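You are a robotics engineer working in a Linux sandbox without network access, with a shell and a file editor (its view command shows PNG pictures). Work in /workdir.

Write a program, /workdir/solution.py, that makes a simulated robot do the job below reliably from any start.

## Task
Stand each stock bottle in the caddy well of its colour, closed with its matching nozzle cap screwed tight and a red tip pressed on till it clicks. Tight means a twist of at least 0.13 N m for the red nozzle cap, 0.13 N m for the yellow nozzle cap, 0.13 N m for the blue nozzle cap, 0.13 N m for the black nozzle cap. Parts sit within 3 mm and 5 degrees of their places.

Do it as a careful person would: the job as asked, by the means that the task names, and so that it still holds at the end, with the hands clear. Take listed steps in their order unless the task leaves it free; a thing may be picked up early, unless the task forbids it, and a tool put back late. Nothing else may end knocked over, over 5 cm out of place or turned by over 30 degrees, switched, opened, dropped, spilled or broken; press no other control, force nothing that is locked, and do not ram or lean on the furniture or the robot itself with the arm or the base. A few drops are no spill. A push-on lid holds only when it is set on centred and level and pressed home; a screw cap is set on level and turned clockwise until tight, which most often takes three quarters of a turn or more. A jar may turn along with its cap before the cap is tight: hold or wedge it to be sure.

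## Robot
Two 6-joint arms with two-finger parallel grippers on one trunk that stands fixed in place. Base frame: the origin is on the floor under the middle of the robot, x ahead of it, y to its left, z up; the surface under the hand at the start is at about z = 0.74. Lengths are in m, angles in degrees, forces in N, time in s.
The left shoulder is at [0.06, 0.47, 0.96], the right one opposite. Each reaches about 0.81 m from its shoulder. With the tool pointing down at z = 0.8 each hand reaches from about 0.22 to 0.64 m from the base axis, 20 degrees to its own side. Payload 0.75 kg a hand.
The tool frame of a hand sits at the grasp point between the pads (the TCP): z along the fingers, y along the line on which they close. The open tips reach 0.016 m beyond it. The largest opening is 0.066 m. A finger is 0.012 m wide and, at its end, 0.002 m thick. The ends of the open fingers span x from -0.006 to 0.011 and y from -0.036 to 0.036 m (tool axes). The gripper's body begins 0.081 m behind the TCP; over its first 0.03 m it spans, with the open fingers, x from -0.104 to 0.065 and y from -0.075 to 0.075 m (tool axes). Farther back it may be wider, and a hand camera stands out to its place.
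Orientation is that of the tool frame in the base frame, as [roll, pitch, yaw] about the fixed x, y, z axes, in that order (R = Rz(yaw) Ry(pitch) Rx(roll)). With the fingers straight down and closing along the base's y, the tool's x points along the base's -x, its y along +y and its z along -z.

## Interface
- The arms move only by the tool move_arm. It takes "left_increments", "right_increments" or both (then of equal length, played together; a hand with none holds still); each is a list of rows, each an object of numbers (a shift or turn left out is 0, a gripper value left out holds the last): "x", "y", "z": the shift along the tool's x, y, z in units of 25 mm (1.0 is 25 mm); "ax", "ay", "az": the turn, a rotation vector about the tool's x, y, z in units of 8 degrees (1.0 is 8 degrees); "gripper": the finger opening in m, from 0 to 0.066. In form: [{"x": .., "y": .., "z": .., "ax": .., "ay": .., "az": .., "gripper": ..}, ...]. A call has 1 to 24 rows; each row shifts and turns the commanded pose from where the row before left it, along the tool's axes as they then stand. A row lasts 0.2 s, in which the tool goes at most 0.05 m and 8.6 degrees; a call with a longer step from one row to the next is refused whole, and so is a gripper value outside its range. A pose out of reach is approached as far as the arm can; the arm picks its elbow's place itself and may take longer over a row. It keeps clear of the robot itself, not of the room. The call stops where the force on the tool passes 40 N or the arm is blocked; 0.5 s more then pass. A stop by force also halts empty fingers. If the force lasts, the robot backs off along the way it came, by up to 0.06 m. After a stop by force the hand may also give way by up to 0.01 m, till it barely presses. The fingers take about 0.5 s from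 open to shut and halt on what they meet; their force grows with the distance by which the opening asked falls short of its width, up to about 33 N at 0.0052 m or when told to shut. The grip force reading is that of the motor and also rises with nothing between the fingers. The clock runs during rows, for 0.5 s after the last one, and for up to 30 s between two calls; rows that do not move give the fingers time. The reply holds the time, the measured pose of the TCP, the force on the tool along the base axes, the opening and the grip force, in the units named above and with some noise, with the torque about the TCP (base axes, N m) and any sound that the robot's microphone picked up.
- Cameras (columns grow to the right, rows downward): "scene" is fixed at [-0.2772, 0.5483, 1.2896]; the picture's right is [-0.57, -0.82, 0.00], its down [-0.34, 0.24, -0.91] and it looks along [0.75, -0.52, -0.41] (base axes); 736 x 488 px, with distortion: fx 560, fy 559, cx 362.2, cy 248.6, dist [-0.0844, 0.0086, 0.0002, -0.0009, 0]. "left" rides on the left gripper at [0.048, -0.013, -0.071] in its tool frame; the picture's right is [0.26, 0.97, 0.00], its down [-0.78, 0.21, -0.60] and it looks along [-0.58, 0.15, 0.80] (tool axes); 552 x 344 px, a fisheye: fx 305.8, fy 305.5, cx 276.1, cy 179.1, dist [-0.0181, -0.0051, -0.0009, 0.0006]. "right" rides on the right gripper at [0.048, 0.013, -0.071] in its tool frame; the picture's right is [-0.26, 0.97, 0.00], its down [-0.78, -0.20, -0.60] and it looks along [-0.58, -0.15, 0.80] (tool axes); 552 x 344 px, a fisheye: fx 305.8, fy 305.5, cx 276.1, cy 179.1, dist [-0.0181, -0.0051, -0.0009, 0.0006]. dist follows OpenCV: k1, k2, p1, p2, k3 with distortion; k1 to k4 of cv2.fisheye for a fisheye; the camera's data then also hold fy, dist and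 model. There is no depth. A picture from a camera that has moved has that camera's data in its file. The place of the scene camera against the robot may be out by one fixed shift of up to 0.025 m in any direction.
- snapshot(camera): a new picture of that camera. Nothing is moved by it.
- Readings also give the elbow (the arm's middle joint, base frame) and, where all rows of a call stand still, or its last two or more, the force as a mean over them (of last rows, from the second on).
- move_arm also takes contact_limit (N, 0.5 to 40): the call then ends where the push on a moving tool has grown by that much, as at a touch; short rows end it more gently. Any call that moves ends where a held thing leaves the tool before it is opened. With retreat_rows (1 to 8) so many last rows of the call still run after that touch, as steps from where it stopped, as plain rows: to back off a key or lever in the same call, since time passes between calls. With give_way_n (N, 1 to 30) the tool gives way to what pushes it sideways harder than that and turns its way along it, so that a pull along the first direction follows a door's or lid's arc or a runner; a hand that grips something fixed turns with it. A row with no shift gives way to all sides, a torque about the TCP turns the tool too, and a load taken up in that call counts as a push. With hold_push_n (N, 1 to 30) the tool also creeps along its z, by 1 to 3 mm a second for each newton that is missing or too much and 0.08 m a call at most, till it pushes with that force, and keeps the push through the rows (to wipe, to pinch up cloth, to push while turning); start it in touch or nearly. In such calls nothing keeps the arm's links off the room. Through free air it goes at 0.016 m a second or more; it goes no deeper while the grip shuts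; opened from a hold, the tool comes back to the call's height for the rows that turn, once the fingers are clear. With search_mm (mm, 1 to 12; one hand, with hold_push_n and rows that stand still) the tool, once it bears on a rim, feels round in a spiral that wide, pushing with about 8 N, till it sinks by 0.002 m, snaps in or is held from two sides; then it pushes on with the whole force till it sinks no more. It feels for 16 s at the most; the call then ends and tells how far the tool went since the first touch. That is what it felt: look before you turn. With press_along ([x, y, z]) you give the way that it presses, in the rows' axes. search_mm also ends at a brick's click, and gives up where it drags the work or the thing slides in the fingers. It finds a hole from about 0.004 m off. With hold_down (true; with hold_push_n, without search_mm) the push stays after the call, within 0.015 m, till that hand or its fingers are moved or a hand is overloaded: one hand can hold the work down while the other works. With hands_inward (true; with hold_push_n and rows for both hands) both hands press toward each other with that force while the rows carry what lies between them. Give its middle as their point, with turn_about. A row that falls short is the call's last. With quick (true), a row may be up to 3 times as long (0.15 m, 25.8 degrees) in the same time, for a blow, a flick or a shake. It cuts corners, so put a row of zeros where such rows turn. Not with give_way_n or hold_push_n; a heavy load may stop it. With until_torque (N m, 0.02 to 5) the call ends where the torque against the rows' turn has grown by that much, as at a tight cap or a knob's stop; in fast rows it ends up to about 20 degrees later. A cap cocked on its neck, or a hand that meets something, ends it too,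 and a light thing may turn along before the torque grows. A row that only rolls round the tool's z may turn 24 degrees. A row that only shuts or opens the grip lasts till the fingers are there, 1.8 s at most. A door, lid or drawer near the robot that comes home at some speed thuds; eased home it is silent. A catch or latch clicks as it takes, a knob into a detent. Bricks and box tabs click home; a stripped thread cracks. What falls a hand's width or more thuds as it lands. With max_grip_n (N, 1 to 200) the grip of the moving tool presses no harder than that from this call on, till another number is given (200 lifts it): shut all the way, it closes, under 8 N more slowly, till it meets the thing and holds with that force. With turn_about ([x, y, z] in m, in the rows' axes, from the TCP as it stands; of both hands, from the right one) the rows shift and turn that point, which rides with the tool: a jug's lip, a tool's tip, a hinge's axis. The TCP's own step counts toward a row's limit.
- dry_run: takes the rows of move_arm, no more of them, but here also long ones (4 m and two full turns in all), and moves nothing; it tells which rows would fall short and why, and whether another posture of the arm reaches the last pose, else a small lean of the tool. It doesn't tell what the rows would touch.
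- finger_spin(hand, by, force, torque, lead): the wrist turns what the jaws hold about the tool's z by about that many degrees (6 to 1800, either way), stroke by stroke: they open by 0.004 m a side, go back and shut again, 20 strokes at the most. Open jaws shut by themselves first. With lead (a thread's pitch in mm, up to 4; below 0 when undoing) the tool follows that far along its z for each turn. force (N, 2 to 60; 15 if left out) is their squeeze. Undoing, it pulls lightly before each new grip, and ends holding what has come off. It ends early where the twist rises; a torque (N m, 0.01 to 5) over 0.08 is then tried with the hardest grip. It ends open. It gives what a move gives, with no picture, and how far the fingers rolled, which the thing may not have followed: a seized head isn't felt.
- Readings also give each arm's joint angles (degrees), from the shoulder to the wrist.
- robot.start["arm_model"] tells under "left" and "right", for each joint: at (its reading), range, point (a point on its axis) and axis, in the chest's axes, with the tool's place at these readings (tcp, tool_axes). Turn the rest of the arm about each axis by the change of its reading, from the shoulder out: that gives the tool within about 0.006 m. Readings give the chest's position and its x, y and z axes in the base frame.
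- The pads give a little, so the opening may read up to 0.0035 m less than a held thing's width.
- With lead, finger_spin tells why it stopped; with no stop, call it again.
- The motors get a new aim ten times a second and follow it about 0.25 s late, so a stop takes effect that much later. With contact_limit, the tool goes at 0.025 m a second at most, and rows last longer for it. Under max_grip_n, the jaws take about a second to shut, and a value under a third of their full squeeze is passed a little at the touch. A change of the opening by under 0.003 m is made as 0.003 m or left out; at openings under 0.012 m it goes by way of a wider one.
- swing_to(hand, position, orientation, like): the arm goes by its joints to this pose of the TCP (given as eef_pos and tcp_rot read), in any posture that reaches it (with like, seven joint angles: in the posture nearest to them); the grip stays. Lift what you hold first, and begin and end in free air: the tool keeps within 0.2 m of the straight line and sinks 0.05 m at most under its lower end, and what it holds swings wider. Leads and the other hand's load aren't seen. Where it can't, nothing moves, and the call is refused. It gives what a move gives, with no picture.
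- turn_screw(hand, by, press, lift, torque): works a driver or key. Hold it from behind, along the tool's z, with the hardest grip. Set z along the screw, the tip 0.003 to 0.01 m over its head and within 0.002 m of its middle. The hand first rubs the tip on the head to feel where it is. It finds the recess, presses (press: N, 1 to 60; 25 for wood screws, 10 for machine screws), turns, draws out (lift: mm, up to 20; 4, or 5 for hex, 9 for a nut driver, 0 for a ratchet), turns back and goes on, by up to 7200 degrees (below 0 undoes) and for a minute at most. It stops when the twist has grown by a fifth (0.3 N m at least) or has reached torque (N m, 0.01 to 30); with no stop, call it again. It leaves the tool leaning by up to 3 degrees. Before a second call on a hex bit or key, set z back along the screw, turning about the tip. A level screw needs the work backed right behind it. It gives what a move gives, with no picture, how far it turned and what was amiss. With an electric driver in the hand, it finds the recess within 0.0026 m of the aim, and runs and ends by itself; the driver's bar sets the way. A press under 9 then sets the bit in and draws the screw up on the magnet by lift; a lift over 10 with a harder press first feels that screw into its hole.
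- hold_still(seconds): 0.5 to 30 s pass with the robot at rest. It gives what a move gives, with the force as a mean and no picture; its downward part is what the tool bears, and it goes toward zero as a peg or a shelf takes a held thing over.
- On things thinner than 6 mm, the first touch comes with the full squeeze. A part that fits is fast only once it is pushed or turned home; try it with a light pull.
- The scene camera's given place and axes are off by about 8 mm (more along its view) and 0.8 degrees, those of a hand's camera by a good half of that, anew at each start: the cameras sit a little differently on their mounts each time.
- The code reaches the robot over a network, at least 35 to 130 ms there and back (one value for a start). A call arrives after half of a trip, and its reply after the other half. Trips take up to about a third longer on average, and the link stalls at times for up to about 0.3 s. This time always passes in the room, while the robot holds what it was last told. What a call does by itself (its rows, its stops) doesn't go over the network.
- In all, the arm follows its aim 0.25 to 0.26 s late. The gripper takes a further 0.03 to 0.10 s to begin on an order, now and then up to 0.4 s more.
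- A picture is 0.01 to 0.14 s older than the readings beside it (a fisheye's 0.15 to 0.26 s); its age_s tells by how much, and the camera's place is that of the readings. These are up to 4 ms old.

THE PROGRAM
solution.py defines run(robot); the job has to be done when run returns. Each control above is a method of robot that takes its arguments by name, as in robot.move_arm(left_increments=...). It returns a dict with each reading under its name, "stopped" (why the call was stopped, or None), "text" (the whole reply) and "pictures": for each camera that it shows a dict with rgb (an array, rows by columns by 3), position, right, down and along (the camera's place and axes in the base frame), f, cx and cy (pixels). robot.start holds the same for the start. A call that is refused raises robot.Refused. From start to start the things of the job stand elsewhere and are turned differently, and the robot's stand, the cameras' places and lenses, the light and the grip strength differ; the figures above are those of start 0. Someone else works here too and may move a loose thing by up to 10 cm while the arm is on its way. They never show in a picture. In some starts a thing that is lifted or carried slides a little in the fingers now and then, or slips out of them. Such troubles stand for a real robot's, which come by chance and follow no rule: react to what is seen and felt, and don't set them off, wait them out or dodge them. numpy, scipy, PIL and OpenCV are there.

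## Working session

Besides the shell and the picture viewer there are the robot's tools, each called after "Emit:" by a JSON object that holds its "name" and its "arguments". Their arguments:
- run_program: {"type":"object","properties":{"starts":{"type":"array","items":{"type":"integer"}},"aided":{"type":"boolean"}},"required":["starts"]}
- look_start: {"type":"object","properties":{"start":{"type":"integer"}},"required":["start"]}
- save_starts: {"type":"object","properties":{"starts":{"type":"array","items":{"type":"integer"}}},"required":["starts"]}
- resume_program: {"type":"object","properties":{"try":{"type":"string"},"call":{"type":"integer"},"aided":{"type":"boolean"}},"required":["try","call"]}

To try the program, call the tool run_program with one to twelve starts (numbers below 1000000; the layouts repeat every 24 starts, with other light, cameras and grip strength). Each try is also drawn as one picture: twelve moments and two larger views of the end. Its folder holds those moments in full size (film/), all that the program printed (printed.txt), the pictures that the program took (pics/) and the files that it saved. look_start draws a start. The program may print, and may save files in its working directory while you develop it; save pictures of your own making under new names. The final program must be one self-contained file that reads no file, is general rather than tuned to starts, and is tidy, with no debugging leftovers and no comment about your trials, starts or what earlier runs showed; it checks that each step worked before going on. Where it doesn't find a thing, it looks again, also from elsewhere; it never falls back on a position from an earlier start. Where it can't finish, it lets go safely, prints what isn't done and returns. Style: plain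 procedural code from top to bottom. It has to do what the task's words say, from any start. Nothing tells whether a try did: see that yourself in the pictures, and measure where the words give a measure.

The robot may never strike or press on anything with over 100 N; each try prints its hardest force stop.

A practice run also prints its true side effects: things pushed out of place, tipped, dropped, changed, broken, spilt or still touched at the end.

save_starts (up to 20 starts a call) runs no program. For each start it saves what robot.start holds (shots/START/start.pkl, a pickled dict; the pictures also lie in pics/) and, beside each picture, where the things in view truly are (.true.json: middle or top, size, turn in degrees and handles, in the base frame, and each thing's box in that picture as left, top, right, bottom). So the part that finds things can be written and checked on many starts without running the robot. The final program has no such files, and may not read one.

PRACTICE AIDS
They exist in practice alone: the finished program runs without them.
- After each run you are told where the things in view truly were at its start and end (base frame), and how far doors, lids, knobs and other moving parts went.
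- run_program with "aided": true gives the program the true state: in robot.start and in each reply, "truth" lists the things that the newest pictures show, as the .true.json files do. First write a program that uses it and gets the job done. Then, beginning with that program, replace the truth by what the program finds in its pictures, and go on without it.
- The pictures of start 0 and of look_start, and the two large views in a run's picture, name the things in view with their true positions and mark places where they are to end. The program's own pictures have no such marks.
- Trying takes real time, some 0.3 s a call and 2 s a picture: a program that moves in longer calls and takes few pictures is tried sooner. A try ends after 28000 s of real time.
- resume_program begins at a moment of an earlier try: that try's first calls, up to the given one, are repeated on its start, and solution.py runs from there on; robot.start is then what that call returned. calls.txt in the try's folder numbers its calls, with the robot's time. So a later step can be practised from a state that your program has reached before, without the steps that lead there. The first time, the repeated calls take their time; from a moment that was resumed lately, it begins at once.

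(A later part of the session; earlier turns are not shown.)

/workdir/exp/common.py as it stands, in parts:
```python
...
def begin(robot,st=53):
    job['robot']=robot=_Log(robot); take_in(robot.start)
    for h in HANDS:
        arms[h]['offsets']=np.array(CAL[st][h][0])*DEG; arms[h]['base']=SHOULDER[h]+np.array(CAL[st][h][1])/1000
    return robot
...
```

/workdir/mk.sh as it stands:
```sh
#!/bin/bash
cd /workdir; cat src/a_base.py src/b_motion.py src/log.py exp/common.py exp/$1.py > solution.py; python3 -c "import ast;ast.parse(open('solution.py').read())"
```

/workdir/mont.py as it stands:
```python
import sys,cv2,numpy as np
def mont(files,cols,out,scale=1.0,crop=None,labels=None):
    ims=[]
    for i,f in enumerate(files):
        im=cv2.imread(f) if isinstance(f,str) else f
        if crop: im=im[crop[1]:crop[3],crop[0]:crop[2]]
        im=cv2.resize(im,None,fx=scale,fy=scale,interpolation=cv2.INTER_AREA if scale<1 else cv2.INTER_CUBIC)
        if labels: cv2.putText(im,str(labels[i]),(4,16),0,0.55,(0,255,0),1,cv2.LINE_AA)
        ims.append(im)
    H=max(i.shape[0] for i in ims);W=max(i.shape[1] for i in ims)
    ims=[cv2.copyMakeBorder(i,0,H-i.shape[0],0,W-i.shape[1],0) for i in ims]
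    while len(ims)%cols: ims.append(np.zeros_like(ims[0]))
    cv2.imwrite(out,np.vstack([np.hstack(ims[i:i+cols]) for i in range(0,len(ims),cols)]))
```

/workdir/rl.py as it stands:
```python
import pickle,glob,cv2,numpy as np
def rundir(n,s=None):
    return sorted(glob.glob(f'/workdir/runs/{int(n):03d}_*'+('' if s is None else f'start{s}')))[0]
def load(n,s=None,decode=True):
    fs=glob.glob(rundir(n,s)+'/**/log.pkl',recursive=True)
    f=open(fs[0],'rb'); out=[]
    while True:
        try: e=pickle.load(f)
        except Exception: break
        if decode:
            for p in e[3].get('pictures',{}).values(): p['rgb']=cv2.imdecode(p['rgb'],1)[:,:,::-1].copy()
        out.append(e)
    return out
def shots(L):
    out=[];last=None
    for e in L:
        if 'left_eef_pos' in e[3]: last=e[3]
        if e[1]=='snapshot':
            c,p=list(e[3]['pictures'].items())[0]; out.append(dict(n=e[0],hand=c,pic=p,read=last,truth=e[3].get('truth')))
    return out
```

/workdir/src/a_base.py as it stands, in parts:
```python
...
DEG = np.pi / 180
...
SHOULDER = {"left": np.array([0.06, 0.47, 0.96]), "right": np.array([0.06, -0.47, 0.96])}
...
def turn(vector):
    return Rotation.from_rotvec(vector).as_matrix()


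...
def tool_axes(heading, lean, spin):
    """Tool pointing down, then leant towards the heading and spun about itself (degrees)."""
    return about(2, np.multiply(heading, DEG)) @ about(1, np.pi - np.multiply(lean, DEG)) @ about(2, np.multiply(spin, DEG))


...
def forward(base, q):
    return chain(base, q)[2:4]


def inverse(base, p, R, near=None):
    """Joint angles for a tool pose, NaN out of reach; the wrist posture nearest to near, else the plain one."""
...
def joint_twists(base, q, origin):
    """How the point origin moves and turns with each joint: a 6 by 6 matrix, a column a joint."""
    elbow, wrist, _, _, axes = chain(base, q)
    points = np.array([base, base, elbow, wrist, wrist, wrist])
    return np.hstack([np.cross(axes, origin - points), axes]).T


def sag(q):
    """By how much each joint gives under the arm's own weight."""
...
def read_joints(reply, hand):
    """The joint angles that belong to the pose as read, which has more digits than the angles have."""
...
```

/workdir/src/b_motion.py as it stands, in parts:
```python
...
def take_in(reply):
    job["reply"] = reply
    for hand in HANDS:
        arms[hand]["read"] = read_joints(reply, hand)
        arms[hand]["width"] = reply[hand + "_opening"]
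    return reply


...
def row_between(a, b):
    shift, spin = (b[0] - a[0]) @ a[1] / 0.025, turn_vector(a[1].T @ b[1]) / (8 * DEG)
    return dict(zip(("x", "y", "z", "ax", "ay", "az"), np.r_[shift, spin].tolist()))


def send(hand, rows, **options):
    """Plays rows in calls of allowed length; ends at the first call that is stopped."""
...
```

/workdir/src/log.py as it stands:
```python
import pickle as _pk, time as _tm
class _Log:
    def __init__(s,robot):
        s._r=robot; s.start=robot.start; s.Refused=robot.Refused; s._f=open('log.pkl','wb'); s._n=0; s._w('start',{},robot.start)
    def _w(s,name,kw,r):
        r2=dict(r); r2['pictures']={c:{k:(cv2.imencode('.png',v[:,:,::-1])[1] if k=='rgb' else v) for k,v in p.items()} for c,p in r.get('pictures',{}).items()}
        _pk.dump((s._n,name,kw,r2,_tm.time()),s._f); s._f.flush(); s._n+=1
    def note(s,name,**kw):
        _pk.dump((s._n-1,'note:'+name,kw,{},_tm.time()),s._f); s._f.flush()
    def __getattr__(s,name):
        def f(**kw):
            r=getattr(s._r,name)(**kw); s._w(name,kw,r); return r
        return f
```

```bash
cd /workdir; head -12 runs/008_start53/printed.txt; cat runs/008_start53/calls.txt | cut -c1-100 | head -70; python3 - <<'E'
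import rl,pickle,numpy as np
from mont import mont
L=rl.load(8,53); S=rl.shots(L)
mont([s['pic']['rgb'][:,:,::-1].copy() for s in S],3,'v/a.png',1,labels=[s['n'] for s in S])
print(L[-3][3]['text'])
E
```

```text
above t4.0 e[-0.32 -0.56  0.7 ][ 0.28 -0.03  0.04] F [3.5, -3.1, -0.2] T [0.03, 0.07, 0.07] o 0.066 0.2  
set t7.2 e[ 0.35 -1.03 -0.21][-0.25 -0.07 -0.03] F [-1.6, 2.4, -0.7] T [0.03, 0.03, 0.03] o 0.066 0.1  
   # black stock bottle [0.371, 0.228, 0.83] 90.0 0
down t9.5 e[ 0.01 -0.62  1.52][-0.25 -0.03 -0.  ] F [0.5, -0.1, 2.0] T [-0.03, 0.06, -0.01] o 0.066 0.1  
set t12.8 e[ 1.   -0.81  0.93][-0.26 -0.34  0.01] F [-3.0, 2.5, 0.5] T [0.01, -0.01, -0.03] o 0.066 0.0  
shut t14.3 e[ 2.   -0.51  1.23][-0.2  -0.47  0.01] F [-2.3, 3.3, -0.3] T [-0.01, -0.06, 0.01] o 0.0504 25.2  
up t16.1 e[-2.51  0.47 -2.6 ][ 0.3   0.65 -0.48] F [0.7, -0.4, -5.5] T [0.01, -0.08, 0.02] o 0.0504 25.4  
   # black stock bottle [0.366, 0.229, 0.877] 89.0 2
st t19.0 e[2.55 0.44 0.46][-0.23 -0.45  0.57] F [-4.2, 8.3, -3.8] T [-0.02, -0.03, 0.07] o 0.0504 24.5  
low t24.6 e[-0.13  1.17  2.14][ 0.45 -0.02  0.11] F [2.3, -4.6, -4.1] T [0.02, 0.0, 0.0] o 0.0504 25.7  
on t25.6 e[ 0.39 -1.01  1.58][-0.37 -0.24 -0.34] F [2.8, -5.4, 3.2] T [0.16, 0.1, 0.03] o 0.0504 24.9  
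open t27.0 e[ 0.4  -0.92  1.58][-0.37 -0.24 -0.34] F [-0.4, 0.2, 0.4] T [-0.02, -0.04, 0.0] o 0.066 0.1  
1 2.0 s move_arm
2 4.0 s move_arm
3 4.8 s move_arm
4 5.6 s move_arm
5 6.4 s move_arm
6 7.2 s move_arm
7 7.3 s snapshot
8 9.5 s move_arm
9 10.3 s move_arm
10 11.1 s move_arm
11 12.0 s move_arm
12 12.8 s move_arm
13 14.3 s move_arm
14 16.1 s move_arm
15 16.2 s snapshot
16 19.0 s move_arm
17 21.2 s move_arm
18 22.2 s move_arm
19 23.0 s move_arm
20 23.8 s move_arm
21 24.6 s move_arm
22 25.6 s move_arm
23 27.0 s move_arm
24 29.2 s move_arm
25 29.3 s snapshot
26 31.9 s move_arm
27 34.3 s move_arm
28 36.9 s move_arm
29 37.7 s move_arm
30 38.5 s move_arm
31 39.3 s move_arm
32 40.1 s move_arm
33 40.2 s snapshot
34 42.6 s move_arm
35 43.5 s move_arm
36 44.3 s move_arm
37 45.1 s move_arm
38 46.1 s move_arm
39 48.6 s move_arm
40 48.7 s snapshot
41 50.9 s move_arm
42 55.0 s move_arm
43 55.7 s move_arm
44 56.5 s move_arm
45 57.3 s move_arm
46 58.1 s move_arm
47 58.2 s snapshot
48 60.2 s move_arm
49 61.1 s move_arm
50 61.2 s snapshot
51 62.2 s move_arm
52 63.2 s move_arm
53 64.2 s move_arm
54 65.3 s move_arm
55 65.3 s snapshot
56 65.4 s snapshot
57 131.5 s finger_spin
58 131.6 s snapshot
59 131.7 s snapshot
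t: 131.5
left_eef_pos: [0.2652, 0.0727, 0.8869]
left_tcp_rot: [179.2, 57.1, 114.8]
left_contact_force: [-0.7, 1.0, -0.2]
left_mean force: [-0.19, 0.17, 0.11]
left_torque: [0.02, -0.02, 0.02]
left_opening: 0.066
left_gripper_force: 0.1
left_joint angles: [61.7, 10.3, 0.0, 135.8, -5.4, -23.2, 3.1]
left_elbow: [0.1128, 0.371, 1.2439]
right_eef_pos: [0.312, -0.0292, 0.907]
right_tcp_rot: [179.6, 0.4, 69.9]
right_contact_force: [-1.6, -3.0, 0.5]
right_mean force: [-1.11, -2.14, 0.86]
right_torque: [-0.05, 0.02, -0.02]
right_opening: 0.066
right_gripper_force: 0.1
right_joint angles: [60.4, 33.9, 0.0, 69.5, -0.5, 76.9, 170.6]
right_elbow: [0.1672, -0.282, 1.1759]
chest position: [-0.0002, -0.0001, 0.96]
chest axes: [[1.0, 0.0, 0.0], [0.0, 1.0, 0.0], [0.0, 0.0, 1.0]]
fingers rolled: 387.0
strokes: 5
```

View /workdir/v/a.png

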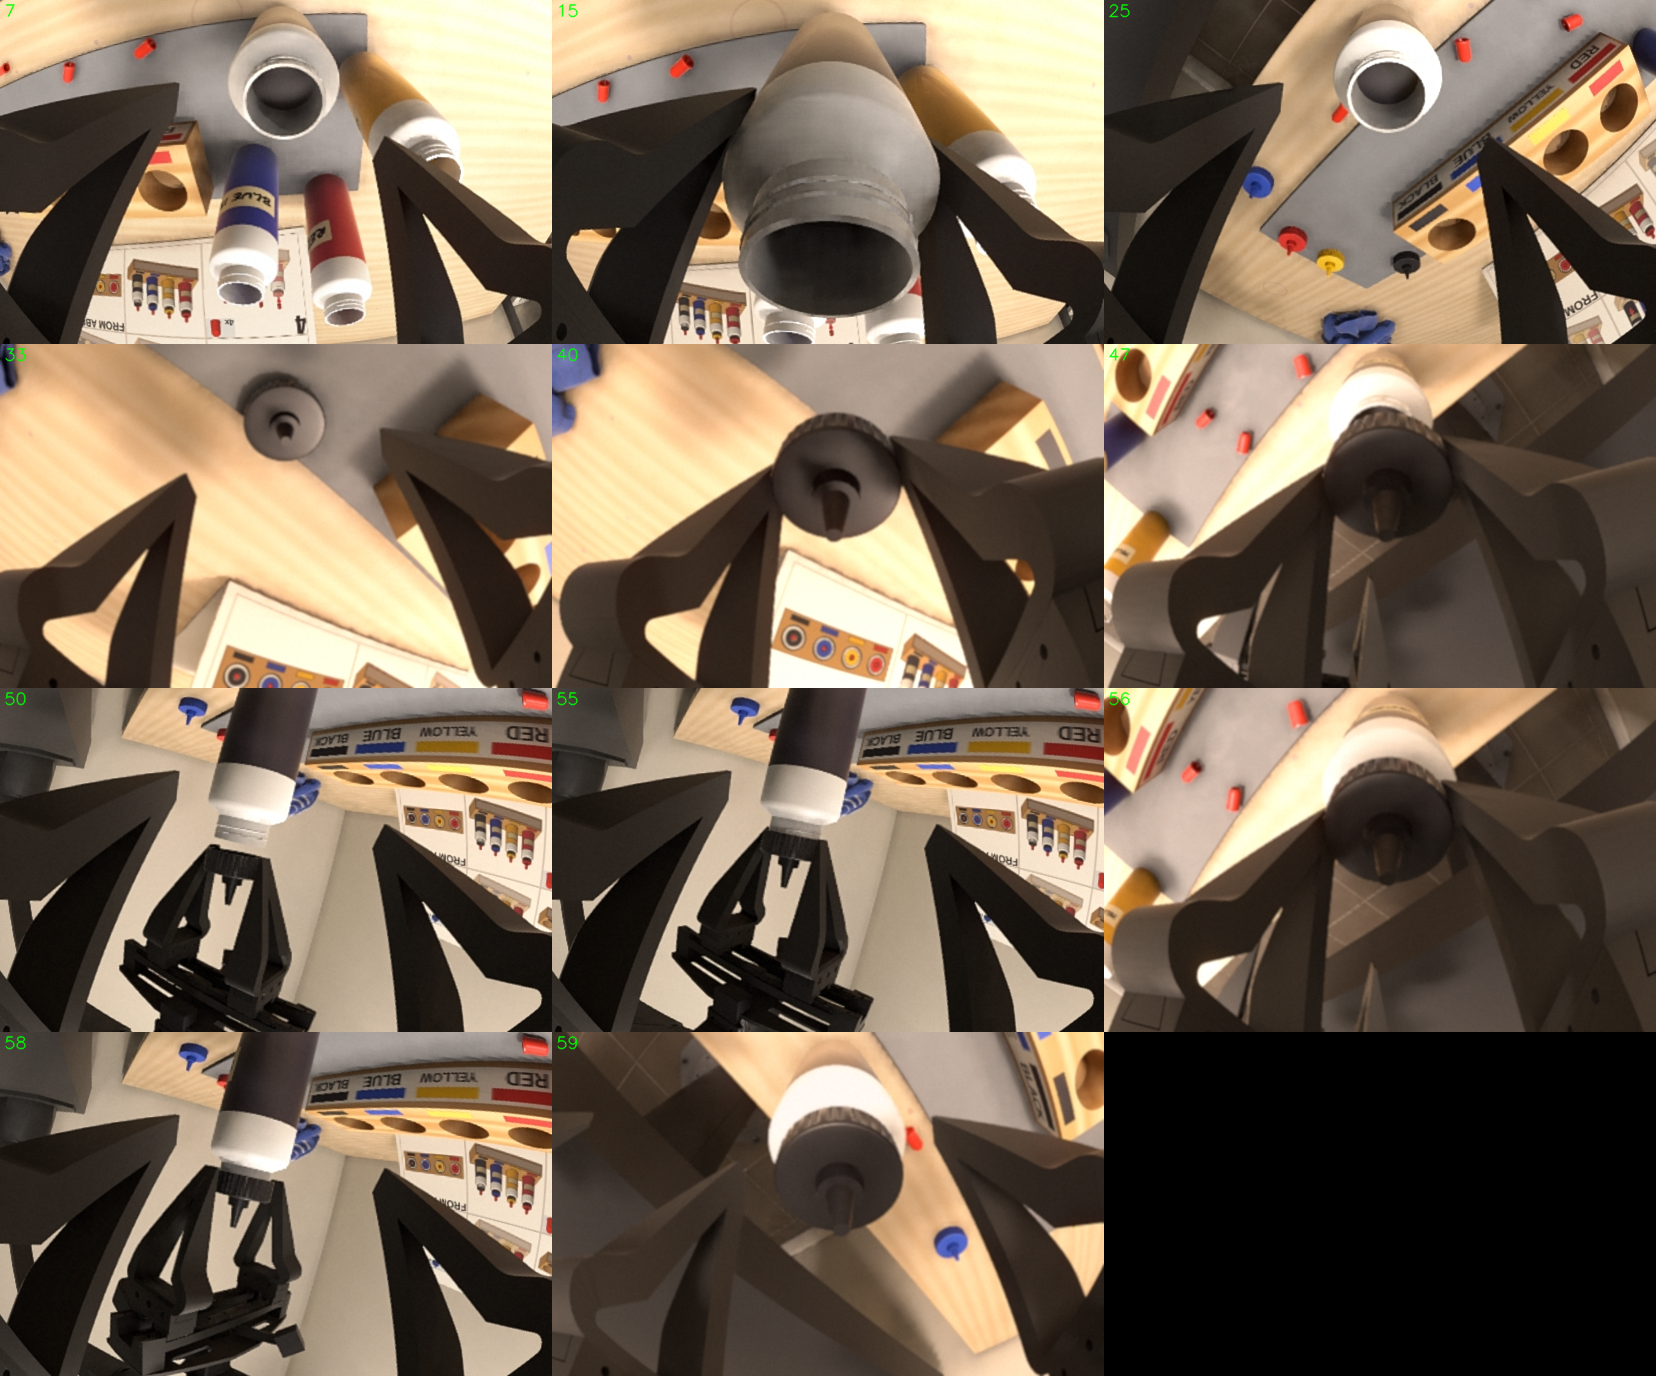

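```bash
cd /workdir; cat > ana1.py <<'E'
exec(open('/workdir/src/a_base.py').read())
import rl,sys
np.set_printoptions(linewidth=200,suppress=True,precision=2)
L=rl.load(int(sys.argv[1]),int(sys.argv[2]),False); h=sys.argv[3]
q=read_joints(L[0][3],h); aim=forward(SHOULDER[h],q); qc=q; a,b=int(sys.argv[4]),int(sys.argv[5])
for e in L:
    if e[1]=='swing_to' and e[2]['hand']==h:
        aim=np.array(e[2]['position']),Rotation.from_euler('xyz',e[2]['orientation'],degrees=True).as_matrix(); q=read_joints(e[3],h); qc=inverse(SHOULDER[h],*aim,q)
    if (e[1]=='move_arm' and h+'_increments' in e[2]) or e[1]=='hold_still':
        p,R=aim
        for r in e[2].get(h+'_increments',[]):
            p=p+R@np.array([r.get(k,0) for k in 'xyz'])*0.025; R=R@turn(np.array([r.get('a'+k,0) for k in 'xyz'])*8*DEG)
        aim=p,R; q1=read_joints(e[3],h); qc1=inverse(SHOULDER[h],p,R,q1)
        if a<=e[0]<=b: print(e[0],len(e[2].get(h+'_increments',[])),'dc',(qc1-qc)/DEG,'dq',(q1-q)/DEG,'slack',(qc1+sag(q1)-q1)/DEG)
        q,qc=q1,qc1
E
python3 ana1.py 8 53 left 0 26; python3 ana1.py 8 53 right 0 60
```

```text
2 7 dc [ 12.91  -1.8   13.19   2.32 -10.35  32.81] dq [ 12.56  -1.1   12.49   2.13 -10.12  32.38] slack [ 0.35  0.21  1.25  0.14 -0.22  0.43]
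3 1 dc [ 0.21 -0.07  0.24 -0.37 -0.32  0.32] dq [ 0.25  0.03  0.18 -0.14 -0.07  0.49] slack [ 0.31  0.11  1.3  -0.09 -0.47  0.27]
4 1 dc [-0.44 -0.1   0.05 -0.12 -0.25 -0.67] dq [ 0.02 -0.13  0.38 -0.3  -0.65 -0.12] slack [-0.15  0.14  0.97  0.1  -0.06 -0.28]
5 1 dc [-0.12  1.03 -1.04  0.31  0.56 -0.04] dq [-0.04  0.03 -0.16  0.29  0.54 -0.11] slack [-0.23  1.14  0.09  0.11 -0.04 -0.21]
6 1 dc [-0.   -0.   -0.16 -0.22 -0.31  0.58] dq [-0.02  0.05 -0.19 -0.26 -0.37  0.14] slack [-0.2   1.09  0.11  0.16  0.02  0.23]
8 8 dc [  0.05   6.26   8.75   0.33 -13.74  -0.68] dq [  0.03   5.96   7.67  -0.05 -13.6    0.06] slack [-0.18  1.43  1.13  0.55 -0.12 -0.51]
9 1 dc [-0.02  0.18  0.06  0.21 -0.06 -0.13] dq [-0.02  0.47 -0.01  0.51  0.11 -0.37] slack [-0.18  1.14  1.19  0.25 -0.29 -0.28]
10 1 dc [-0.   -1.29  0.05 -0.43 -0.15  0.75] dq [ 0.04 -0.3   0.2  -0.31 -0.32  0.38] slack [-0.22  0.15  1.05  0.14 -0.12  0.1 ]
11 1 dc [-0.04 -0.   -0.87 -0.    0.32 -0.65] dq [-0.05 -0.04 -0.01 -0.23  0.31 -0.12] slack [-0.21  0.18  0.18  0.37 -0.11 -0.44]
12 1 dc [ 0.01  1.05 -0.24  0.37 -0.33 -0.03] dq [ 0.   -0.08 -0.14  0.25 -0.45 -0.04] slack [-0.21  1.31  0.09  0.49  0.01 -0.42]
13 1 dc [0. 0. 0. 0. 0. 0.] dq [ 0.06  0.03 -0.12  0.15  0.02 -0.02] slack [-0.27  1.28  0.21  0.34 -0.01 -0.41]
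14 6 dc [-0.09 -5.3  -4.34 -0.31  9.14  0.64] dq [-0.14 -3.95 -3.99 -0.32  9.12  0.49] slack [-0.22 -0.1  -0.11  0.35  0.   -0.25]
16 11 dc [-25.04  36.56 -59.05  -0.08  22.53  17.57] dq [-25.08  35.51 -58.71   0.47  22.1   16.81] slack [-0.18  1.45 -0.4  -0.19  0.44  0.51]
17 8 dc [-0.15  1.16  7.56 -0.43 -7.65  0.41] dq [-0.09  1.84  5.23 -0.27 -6.68  0.47] slack [-0.24  0.79  1.93 -0.35 -0.54  0.45]
18 1 dc [-0.05 -1.53  1.2  -0.03 -0.64 -0.55] dq [-0.01 -0.25  1.15 -0.01 -0.6  -0.23] slack [-0.27 -0.5   1.97 -0.38 -0.59  0.13]
19 1 dc [-0.04 -0.32  0.11 -0.   -0.08  0.7 ] dq [-0.03 -0.11  0.16 -0.07 -0.06  0.57] slack [-0.28 -0.71  1.93 -0.31 -0.61  0.25]
20 1 dc [ 0.   -0.22 -0.75  0.17 -0.03 -0.9 ] dq [-0.02  0.02 -0.08 -0.03  0.07 -0.51] slack [-0.26 -0.95  1.26 -0.11 -0.71 -0.14]
21 1 dc [-0.   -0.22  0.75  0.1  -0.08  0.63] dq [-0.03 -0.07  0.11  0.3   0.08 -0.05] slack [-0.23 -1.09  1.91 -0.31 -0.87  0.55]
22 2 dc [ 0.51  1.31  0.57 -0.36 -1.09  0.19] dq [ 0.01 -0.19  0.48 -0.17 -1.11  0.48] slack [ 0.26  0.41  2.   -0.5  -0.84  0.25]
23 1 dc [0. 0. 0. 0. 0. 0.] dq [ 0.01 -0.02  0.04 -0.   -0.02  0.01] slack [ 0.26  0.43  1.96 -0.5  -0.83  0.25]
24 8 dc [  0.08  -0.69 -14.59  -0.05  15.06  -0.96] dq [  0.01  -0.89 -14.37  -0.13  15.09  -0.68] slack [ 0.33  0.63  1.74 -0.42 -0.86 -0.03]
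26 10 dc [  4.2  -51.19  74.84  -3.1  -52.94   7.07] dq [  4.09 -51.17  75.55  -3.17 -53.65   6.7 ] slack [ 0.43 -0.06  1.05 -0.31  0.01  0.34]
1 7 dc [-16.4  -12.93  12.93  -1.03  -2.06 -43.04] dq [-16.56 -12.23  12.62  -0.63  -2.13 -42.93] slack [ 0.16  0.14  0.88 -0.39  0.11 -0.12]
28 10 dc [  0.45  40.95 -31.4    0.36  -9.88 -31.19] dq [  0.35  39.95 -30.86   0.28  -9.34 -30.75] slack [ 0.25  1.66  0.31 -0.35 -0.42 -0.55]
29 1 dc [-0.69  0.08  0.99 -0.33 -0.25 -0.44] dq [-0.14  0.14  0.15 -0.15 -0.63 -1.08] slack [-0.3   1.59  1.15 -0.53 -0.04  0.08]
30 1 dc [-0.13 -1.07  0.11 -0.04  0.56  1.13] dq [-0.22  0.08 -0.11 -0.2   0.51  0.95] slack [-0.21  0.43  1.36 -0.37  0.    0.26]
31 1 dc [ 0.49 -0.16  0.25  0.3  -0.31 -0.84] dq [ 0.02 -0.05  0.15  0.42  0.02 -0.52] slack [ 0.25  0.32  1.46 -0.49 -0.33 -0.06]
32 1 dc [ 0.12 -0.11  0.09 -0.38 -0.18  0.71] dq [ 0.16  0.    0.24 -0.37 -0.45  0.19] slack [ 0.21  0.21  1.31 -0.5  -0.07  0.46]
34 9 dc [-0.64  6.25  1.66  0.2  -6.71  0.02] dq [-0.13  4.72  1.91  0.03 -6.71  0.02] slack [-0.29  1.76  1.03 -0.32 -0.06  0.46]
35 1 dc [ 0.44  0.75 -1.16  0.1  -0.21 -0.01] dq [-0.    0.81 -0.47  0.09  0.3   0.15] slack [ 0.14  1.69  0.35 -0.32 -0.58  0.3 ]
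36 1 dc [ 0.09 -1.06  0.75  0.   -0.5  -0.68] dq [-0.02 -0.01  0.02  0.08 -0.32 -0.25] slack [ 0.26  0.64  1.08 -0.39 -0.75 -0.13]
37 1 dc [ 0.06 -0.2   0.   -0.21 -0.18  0.6 ] dq [ 0.03 -0.   -0.01 -0.04 -0.12  0.05] slack [ 0.29  0.45  1.1  -0.56 -0.81  0.42]
38 1 dc [0. 0. 0. 0. 0. 0.] dq [ 0.07 -0.05  0.01  0.14 -0.36 -0.09] slack [ 0.21  0.49  1.09 -0.7  -0.45  0.51]
39 9 dc [-0.42 -8.48 -5.03 -0.15 13.25  0.08] dq [-0.01 -8.38 -3.43 -0.48 12.23  0.36] slack [-0.2   0.36 -0.46 -0.37  0.57  0.23]
41 8 dc [  6.72 -20.27  14.81   0.59   6.47   6.01] dq [  6.26 -20.12  13.24   0.25   6.86   5.72] slack [ 0.27 -0.02  1.12 -0.03  0.18  0.51]
42 17 dc [ 27.76  10.14 -11.7    0.7    1.61 -66.57] dq [ 27.83   8.56 -10.49   0.36   1.71 -65.53] slack [ 0.19  1.67 -0.09  0.27  0.05 -0.53]
43 1 dc [ 0.02  0.48 -0.22 -0.44 -0.29 -0.27] dq [ 0.02  0.54 -0.41 -0.4  -0.04 -0.33] slack [ 0.2   1.62  0.09  0.23 -0.2  -0.46]
44 1 dc [-0.   -1.05  0.9   0.2  -0.07  0.57] dq [ 0.01  0.05 -0.08 -0.    0.13  0.01] slack [ 0.19  0.52  1.07  0.44 -0.4   0.1 ]
45 1 dc [ 0.   -0.1   0.26  0.1  -0.21  0.13] dq [ 0.03 -0.02  0.58  0.11 -0.76  0.02] slack [0.16 0.45 0.75 0.44 0.15 0.21]
46 1 dc [-0.44 -0.07 -1.06 -0.15  0.72  0.06] dq [-0.01  0.03 -0.43 -0.12  1.1   0.11] slack [-0.27  0.35  0.12  0.4  -0.23  0.17]
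48 7 dc [-0.06  2.06  4.34  0.23 -5.1  -0.67] dq [-0.04  0.96  3.2   0.01 -4.95  0.11] slack [-0.29  1.47  1.25  0.62 -0.38 -0.61]
49 1 dc [-0.01 -1.11  0.31  0.09  0.22 -0.17] dq [-0.02  0.01  0.17  0.2   0.12 -0.46] slack [-0.28  0.35  1.39  0.51 -0.28 -0.32]
51 2 dc [ 0.53  1.08  0.65 -0.24 -0.98  0.89] dq [ 0.14  0.01  1.01 -0.11 -1.02  0.67] slack [ 0.11  1.41  1.02  0.38 -0.24 -0.11]
52 2 dc [-0.58  0.32  0.24 -0.01 -0.61 -0.98] dq [-0.11 -0.03  0.72  0.02 -1.2  -0.71] slack [-0.36  1.76  0.54  0.35  0.35 -0.38]
53 2 dc [-0.    0.51 -0.96 -0.03  0.24  0.93] dq [-0.09  0.44 -0.33 -0.02  0.3   0.52] slack [-0.27  1.84 -0.09  0.34  0.29  0.03]
54 2 dc [ 0.58  0.18  1.34  0.02 -0.81 -0.81] dq [ 0.13  0.08 -0.12 -0.09 -0.17 -0.25] slack [ 0.17  1.93  1.37  0.45 -0.35 -0.53]
```

```bash
cd /workdir; cat > exp/e4.py <<'E'
def run(robot):
    robot=begin(robot); h='right'; B=SHOULDER[h]
    p=np.array([0.33,-0.10,0.98]); R=tool_axes(55,0,-30); q=inverse(B,p,R)
    take_in(robot.swing_to(hand=h,position=p.tolist(),orientation=Rotation.from_matrix(R).as_euler('xyz',degrees=True).tolist()))
    for d in [3,.2,.2,.1,.1,-.2,-.2,-.2,-.2,-.2,-.2,-.2,-.2,-3,-.3,.6,.6,.6,-1.3,1.3,-1.3,1.3,-6,6]:
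        q1=q+d*DEG*np.array([1,1,-1,1,1,1])
        n=int(abs(d)//2+1); P=[forward(B,x) for x in np.linspace(q,q1,n+1)]
        send(h,[row_between(a,b) for a,b in zip(P,P[1:])]); q=q1
        robot.hold_still(seconds=0.5)
        if abs(d)>1: robot.hold_still(seconds=0.5); robot.hold_still(seconds=2)
E
./mk.sh e4
```

```text
(no output)
```

Emit:
{"name": "run_program", "arguments": {"starts": [53]}}

```text
start 53: the program ran to its end; ended at 78 s after 65 calls; force stops 0; side effects: none; picture: runs/009_start53/film.png
truly, at the start (base frame, m): bottle caddy middle [0.493, -0.015, 0.773], turned -90.0 degrees; red stock bottle middle [0.549, 0.265, 0.83], turned -10.0 degrees; yellow stock bottle middle [0.415, 0.301, 0.83], turned 61.0 degrees; blue stock bottle middle [0.505, 0.189, 0.83], turned -86.0 degrees; black stock bottle middle [0.371, 0.228, 0.83], turned 90.0 degrees; red nozzle cap middle [0.396, -0.303, 0.766], turned 18.0 degrees; red nozzle tip middle [0.416, 0.111, 0.755], turned 74.0 degrees; yellow nozzle cap middle [0.46, -0.303, 0.766], turned 119.0 degrees; red nozzle tip middle [0.369, 0.004, 0.755], turned -30.0 degrees; blue nozzle cap middle [0.314, -0.257, 0.757], turned 159.0 degrees; red nozzle tip middle [0.366, 0.101, 0.755], turned -65.0 degrees; black nozzle cap middle [0.541, -0.232, 0.766], turned -41.0 degrees; red nozzle tip middle [0.334, -0.12, 0.746], turned 175.0 degrees; grey work board middle [0.455, -0.015, 0.744], turned -90.0 degrees; stock leaflet middle [0.732, 0.041, 0.873], turned -84.0 degrees
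truly, at the end (base frame, m): bottle caddy middle [0.493, -0.015, 0.773], turned -90.0 degrees; red stock bottle middle [0.549, 0.265, 0.83], turned -10.0 degrees; yellow stock bottle middle [0.415, 0.301, 0.83], turned 61.0 degrees; blue stock bottle middle [0.505, 0.189, 0.83], turned -86.0 degrees; black stock bottle middle [0.371, 0.228, 0.83], turned 90.0 degrees; red nozzle cap middle [0.396, -0.303, 0.766], turned 18.0 degrees; red nozzle tip middle [0.416, 0.111, 0.755], turned 74.0 degrees; yellow nozzle cap middle [0.46, -0.303, 0.766], turned 119.0 degrees; red nozzle tip middle [0.369, 0.004, 0.755], turned -30.0 degrees; blue nozzle cap middle [0.314, -0.257, 0.757], turned 159.0 degrees; red nozzle tip middle [0.366, 0.101, 0.755], turned -65.0 degrees; black nozzle cap middle [0.541, -0.232, 0.766], turned -41.0 degrees; red nozzle tip middle [0.334, -0.12, 0.746], turned 175.0 degrees; grey work board middle [0.455, -0.015, 0.744], turned -90.0 degrees; stock leaflet middle [0.732, 0.041, 0.873], turned -84.0 degrees
```

```bash
cd /workdir; python3 ana1.py 9 53 right 0 100 | cut -d' ' -f2- | sed 's/dc \[ *\([-0-9.]*\)[^]]*\]/\1/'
```

```text
2 3. dq [ 3.05  2.72 -2.74  2.77  2.82  2.5 ] slack [ 0.21  0.85 -0.68  0.    0.2   0.38]
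0 0. dq [ 0.01  0.02 -0.1   0.01  0.07  0.11] slack [ 0.2   0.83 -0.58 -0.    0.13  0.27]
0 0. dq [ 0.    0.04 -0.08  0.    0.04  0.01] slack [ 0.19  0.79 -0.5  -0.01  0.09  0.26]
0 0. dq [ 0.04  0.02 -0.08  0.    0.05  0.04] slack [ 0.15  0.77 -0.42 -0.01  0.04  0.22]
1 0.2 dq [ 0.14  0.22 -0.14 -0.    0.14  0.06] slack [ 0.21  0.76 -0.48  0.19  0.1   0.36]
0 0. dq [ 0.   -0.01 -0.    0.05 -0.07 -0.01] slack [ 0.21  0.77 -0.48  0.15  0.17  0.37]
1 0.2 dq [ 0.15  0.14 -0.07  0.1   0.2   0.15] slack [ 0.26  0.83 -0.61  0.25  0.17  0.42]
0 0. dq [-0.    0.02 -0.07 -0.    0.05 -0.  ] slack [ 0.26  0.81 -0.54  0.25  0.12  0.42]
1 0.1 dq [ 0.12  0.19 -0.17  0.01 -0.03  0.12] slack [ 0.24  0.73 -0.47  0.34  0.25  0.4 ]
0 0. dq [ 0.03  0.03 -0.07  0.    0.03  0.03] slack [ 0.21  0.69 -0.4   0.34  0.21  0.37]
1 0.1 dq [ 0.13  0.19 -0.15  0.09  0.22  0.13] slack [ 0.19  0.61 -0.36  0.34  0.09  0.34]
0 0. dq [ 0.01  0.03 -0.07  0.    0.04  0.01] slack [ 0.18  0.58 -0.29  0.34  0.06  0.33]
1 -0.2 dq [-0.01 -0.05  0.05  0.04 -0.09 -0.02] slack [-0.01  0.42 -0.14  0.1  -0.06  0.15]
0 0. dq [ 0.01  0.02 -0.03  0.    0.01  0.01] slack [-0.02  0.41 -0.11  0.1  -0.07  0.14]
1 -0.2 dq [ 0.    0.02 -0.06 -0.09 -0.01  0.01] slack [-0.22  0.18  0.15 -0.02 -0.26 -0.07]
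0 0. dq [-0.01  0.01 -0.01 -0.    0.   -0.01] slack [-0.21  0.18  0.16 -0.01 -0.26 -0.06]
1 -0.2 dq [-0.26 -0.05  0.07  0.03 -0.1  -0.17] slack [-0.15  0.02  0.29 -0.25 -0.36 -0.09]
0 0. dq [-0.02 -0.01  0.01 -0.   -0.   -0.02] slack [-0.13  0.03  0.29 -0.25 -0.36 -0.07]
1 -0.2 dq [ 0.01  0.09 -0.05 -0.49 -0.42 -0.06] slack [-0.34 -0.27  0.54  0.05 -0.14 -0.21]
0 0. dq [-0.01 -0.03  0.05 -0.   -0.02 -0.01] slack [-0.33 -0.24  0.49  0.05 -0.12 -0.19]
1 -0.2 dq [-0.29 -0.06  0.15 -0.02 -0.08 -0.19] slack [-0.24 -0.38  0.53 -0.13 -0.25 -0.2 ]
0 0. dq [-0.04 -0.01  0.02  0.01 -0.01  0.06] slack [-0.2  -0.36  0.51 -0.14 -0.23 -0.26]
1 -0.2 dq [-0.14 -0.01  0.35 -0.05 -0.47 -0.16] slack [-0.26 -0.56  0.36 -0.29  0.04 -0.3 ]
0 0. dq [-0.03 -0.02  0.03 -0.   -0.01 -0.04] slack [-0.22 -0.54  0.34 -0.29  0.05 -0.27]
1 -0.2 dq [-0.07 -0.03  0.08 -0.45 -0.05 -0.01] slack [-0.35 -0.71  0.46 -0.03 -0.09 -0.45]
0 0. dq [-0.04 -0.03  0.05 -0.   -0.02 -0.04] slack [-0.31 -0.68  0.41 -0.02 -0.08 -0.41]
1 -0.2 dq [-0.26  0.    0.01 -0.02 -0.01 -0.26] slack [-0.25 -0.89  0.6  -0.21 -0.27 -0.35]
0 0. dq [-0.04 -0.03  0.03 -0.    0.   -0.04] slack [-0.21 -0.86  0.57 -0.2  -0.27 -0.31]
2 -3. dq [-3.02 -2.88  2.63 -3.03 -2.78 -3.  ] slack [-0.19 -1.02  0.95 -0.14 -0.48 -0.32]
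0 0. dq [ 0.03 -0.08  0.12 -0.08 -0.09  0.04] slack [-0.22 -0.94  0.82 -0.05 -0.38 -0.37]
0 0. dq [-0.01 -0.01  0.02 -0.   -0.01 -0.01] slack [-0.21 -0.93  0.8  -0.05 -0.38 -0.36]
0 0. dq [-0.   -0.07  0.1  -0.   -0.02 -0.  ] slack [-0.21 -0.85  0.71 -0.05 -0.36 -0.36]
1 -0.3 dq [-0.08 -0.22  0.32 -0.33 -0.54 -0.13] slack [-0.43 -0.94  0.69 -0.02 -0.11 -0.53]
0 0. dq [-0.06 -0.07  0.05 -0.    0.02 -0.06] slack [-0.37 -0.87  0.64 -0.02 -0.13 -0.47]
1 0.6 dq [ 0.01 -0.07  0.09  0.54  0.09  0.03] slack [ 0.22 -0.2  -0.05  0.04  0.38  0.1 ]
0 0. dq [-0.   -0.02  0.01  0.03  0.14 -0.01] slack [ 0.22 -0.18 -0.07  0.01  0.24  0.11]
1 0.6 dq [ 0.52  0.03 -0.15  0.65  0.62  0.33] slack [ 0.3   0.39 -0.52 -0.05  0.21  0.38]
0 0. dq [ 0.01  0.02 -0.09  0.    0.07  0.01] slack [ 0.29  0.37 -0.43 -0.05  0.15  0.37]
1 0.6 dq [ 0.78  0.31 -0.53  0.26  0.6   0.65] slack [ 0.1   0.67 -0.5   0.29  0.15  0.31]
0 0. dq [ 0.   -0.01 -0.02  0.09  0.09 -0.  ] slack [ 0.1   0.68 -0.48  0.2   0.06  0.32]
1 -1.3 dq [-1.01  0.05  0.36 -1.12 -1.31 -0.66] slack [-0.19 -0.67  0.46  0.04  0.08 -0.32]
0 0. dq [-0.04 -0.02  0.05 -0.   -0.03 -0.04] slack [-0.15 -0.65  0.4   0.04  0.11 -0.28]
0 0. dq [-0.   -0.04  0.07 -0.   -0.02 -0.  ] slack [-0.14 -0.6   0.34  0.04  0.14 -0.28]
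0 0. dq [ 0.   -0.05  0.08  0.   -0.03  0.01] slack [-0.15 -0.55  0.25  0.04  0.16 -0.28]
1 1.3 dq [ 0.98  0.04 -0.55  1.27  1.37  0.7 ] slack [ 0.17  0.71 -0.5   0.06  0.08  0.31]
0 0. dq [ 0.05 -0.   -0.1   0.    0.1   0.05] slack [ 0.12  0.71 -0.4   0.06 -0.02  0.26]
0 0. dq [-0.02 -0.    0.04  0.05 -0.12 -0.03] slack [ 0.13  0.71 -0.44  0.01  0.1   0.29]
0 0. dq [ 0.01  0.05 -0.12  0.    0.06  0.01] slack [ 0.12  0.66 -0.32  0.01  0.04  0.27]
1 -1.3 dq [-1.07 -0.02  0.47 -1.2  -1.04 -0.7 ] slack [-0.11 -0.62  0.51 -0.08 -0.22 -0.33]
0 0. dq [-0.02  0.01  0.04 -0.05  0.03 -0.01] slack [-0.09 -0.63  0.47 -0.03 -0.25 -0.32]
0 0. dq [ 0.   -0.03  0.04  0.   -0.01  0.  ] slack [-0.1  -0.6   0.43 -0.03 -0.23 -0.32]
0 0. dq [ 0.01 -0.08  0.06  0.    0.01  0.01] slack [-0.11 -0.53  0.36 -0.03 -0.25 -0.33]
1 1.3 dq [ 1.08 -0.05 -0.31  1.2   0.95  0.71] slack [ 0.11  0.82 -0.63  0.06  0.1   0.26]
0 0. dq [-0.03  0.01 -0.04  0.14 -0.   -0.05] slack [ 0.14  0.81 -0.59 -0.08  0.1   0.3 ]
0 0. dq [ 0.01  0.01 -0.04  0.    0.02  0.01] slack [ 0.13  0.8  -0.55 -0.08  0.08  0.3 ]
0 0. dq [ 0.06  0.07 -0.17 -0.08  0.05  0.07] slack [ 0.07  0.73 -0.38  0.    0.04  0.23]
4 -6. dq [-5.97 -4.68  4.96 -5.61 -5.5  -5.55] slack [ 0.05 -0.66  0.66 -0.32 -0.44 -0.24]
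0 0. dq [ 0.   -0.02  0.05  0.   -0.03  0.  ] slack [ 0.05 -0.64  0.61 -0.32 -0.41 -0.24]
0 0. dq [-0.01 -0.02  0.03  0.   -0.01 -0.01] slack [ 0.05 -0.62  0.58 -0.32 -0.4  -0.23]
0 0. dq [-0.01 -0.07  0.08  0.   -0.01 -0.01] slack [ 0.06 -0.55  0.5  -0.32 -0.38 -0.22]
4 6. dq [ 5.89  5.09 -5.22  5.5   5.51  5.28] slack [ 0.17  0.42 -0.29  0.12  0.08  0.51]
0 0. dq [ 0.02  0.04 -0.09  0.    0.04  0.02] slack [ 0.15  0.38 -0.2   0.12  0.04  0.49]
0 0. dq [ 0.01  0.01 -0.04  0.    0.03  0.01] slack [ 0.14  0.36 -0.16  0.12  0.01  0.48]
0 0. dq [-0.03  0.   -0.1   0.05  0.01 -0.03] slack [ 0.17  0.36 -0.06  0.07 -0.    0.51]
```

```bash
cd /workdir; cat > ana2.py <<'E'
exec(open('/workdir/src/a_base.py').read())
import rl,sys
np.set_printoptions(linewidth=200,suppress=True,precision=2)
L=rl.load(9,53,False); h='right'; D=[]
for e in L:
    if e[1]=='swing_to' and e[2]['hand']==h:
        aim=np.array(e[2]['position']),Rotation.from_euler('xyz',e[2]['orientation'],degrees=True).as_matrix(); q=read_joints(e[3],h); qc=inverse(SHOULDER[h],*aim,q)
    if (e[1]=='move_arm' and h+'_increments' in e[2]) or e[1]=='hold_still':
        p,R=aim
        for r in e[2].get(h+'_increments',[]):
            p=p+R@np.array([r.get(k,0) for k in 'xyz'])*0.025; R=R@turn(np.array([r.get('a'+k,0) for k in 'xyz'])*8*DEG)
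        aim=p,R; q1=read_joints(e[3],h); qc1=inverse(SHOULDER[h],p,R,q1)
        if e[1]=='hold_still':
            w=np.r_[e[3][h+'_mean force'],e[3][h+'_torque']]; J=joint_twists(SHOULDER[h],q1,forward(SHOULDER[h],q1)[0])
            D.append((J.T@w,(qc1+sag(q1)-q1)/DEG,w))
T,S,W=map(np.array,zip(*D))
for j in range(6):
    c=np.polyfit(T[:,j],S[:,j],1); print(j,c,np.corrcoef(T[:,j],S[:,j])[0,1],T[:,j].min(),T[:,j].max())
print(np.hstack([T,S,W])[::3])
E
python3 ana2.py
```

```text
0 [-1.02  0.02] -0.5076776565572325 -0.1867435065843156 0.22158830840250188
1 [ 1.87 -0.29] 0.9194331441518501 -0.2851607648264354 0.6469923052773021
2 [-0.28  0.07] -0.9531846411998462 -1.8700639955208407 1.8962972743826
3 [-0.85 -0.02] -0.48930086542278817 -0.13167139091670277 0.15272041307853593
4 [ 0.12 -0.06] 0.6397671710464393 -1.330333590517254 1.1609737242315743
5 [-5.54  0.01] -0.8436258855709496 -0.10013333552407414 0.08811033794803959
[[ 0.03  0.55  1.85 -0.1   1.12 -0.05  0.2   0.83 -0.58 -0.    0.13  0.27 -3.26 -5.31 -1.47  0.07 -0.08  0.05]
 [-0.06  0.52  1.82 -0.09  1.16 -0.03  0.21  0.77 -0.48  0.15  0.17  0.37 -3.04 -5.27 -1.25  0.03 -0.01  0.03]
 [-0.01  0.57  1.86 -0.1   1.15 -0.05  0.18  0.58 -0.29  0.34  0.06  0.33 -3.11 -5.38 -1.41  0.05 -0.04  0.05]
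 [ 0.07 -0.12 -0.48  0.07 -0.31  0.03 -0.13  0.03  0.29 -0.25 -0.36 -0.07  0.68  1.53  0.3  -0.01  0.01 -0.03]
 [ 0.08 -0.15 -1.49  0.14 -1.07  0.02 -0.22 -0.54  0.34 -0.29  0.05 -0.27  2.91  4.99  0.47 -0.03  0.09 -0.02]
 [ 0.15 -0.17 -1.86  0.15 -1.33  0.09 -0.22 -0.94  0.82 -0.05 -0.38 -0.37  3.78  5.83  0.61 -0.01  0.07 -0.09]
 [ 0.22 -0.26 -1.86  0.13 -1.28 -0.   -0.37 -0.87  0.64 -0.02 -0.13 -0.47  3.71  5.61  0.82 -0.01  0.08  0.  ]
 [-0.04  0.6   1.87 -0.06  1.11 -0.03  0.1   0.68 -0.48  0.2   0.06  0.32 -3.35 -4.93 -1.6   0.04 -0.06  0.03]
 [ 0.05 -0.12 -1.47  0.04 -1.05  0.03 -0.15 -0.55  0.25  0.04  0.16 -0.28  3.21  4.52  0.47 -0.04  0.04 -0.03]
 [-0.02  0.36  1.38 -0.05  0.86 -0.03  0.12  0.66 -0.32  0.01  0.04  0.27 -2.59 -3.8  -1.01  0.03 -0.04  0.03]
 [-0.01 -0.13 -1.52  0.07 -1.07  0.08 -0.11 -0.53  0.36 -0.03 -0.25 -0.33  3.32  4.65  0.54 -0.03  0.07 -0.08]
 [-0.03  0.34  1.47 -0.06  0.91 -0.03  0.07  0.73 -0.38  0.    0.04  0.23 -2.83 -4.2  -1.07  0.06 -0.07  0.03]
 [ 0.13  0.02 -1.37  0.01 -1.01  0.05  0.06 -0.55  0.5  -0.32 -0.38 -0.22  3.39  4.14  0.33 -0.05  0.02 -0.06]
 [-0.08  0.4   1.32 -0.11  0.81 -0.02  0.17  0.36 -0.06  0.07 -0.    0.51 -2.3  -3.6  -1.04 -0.01 -0.07  0.02]]
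```

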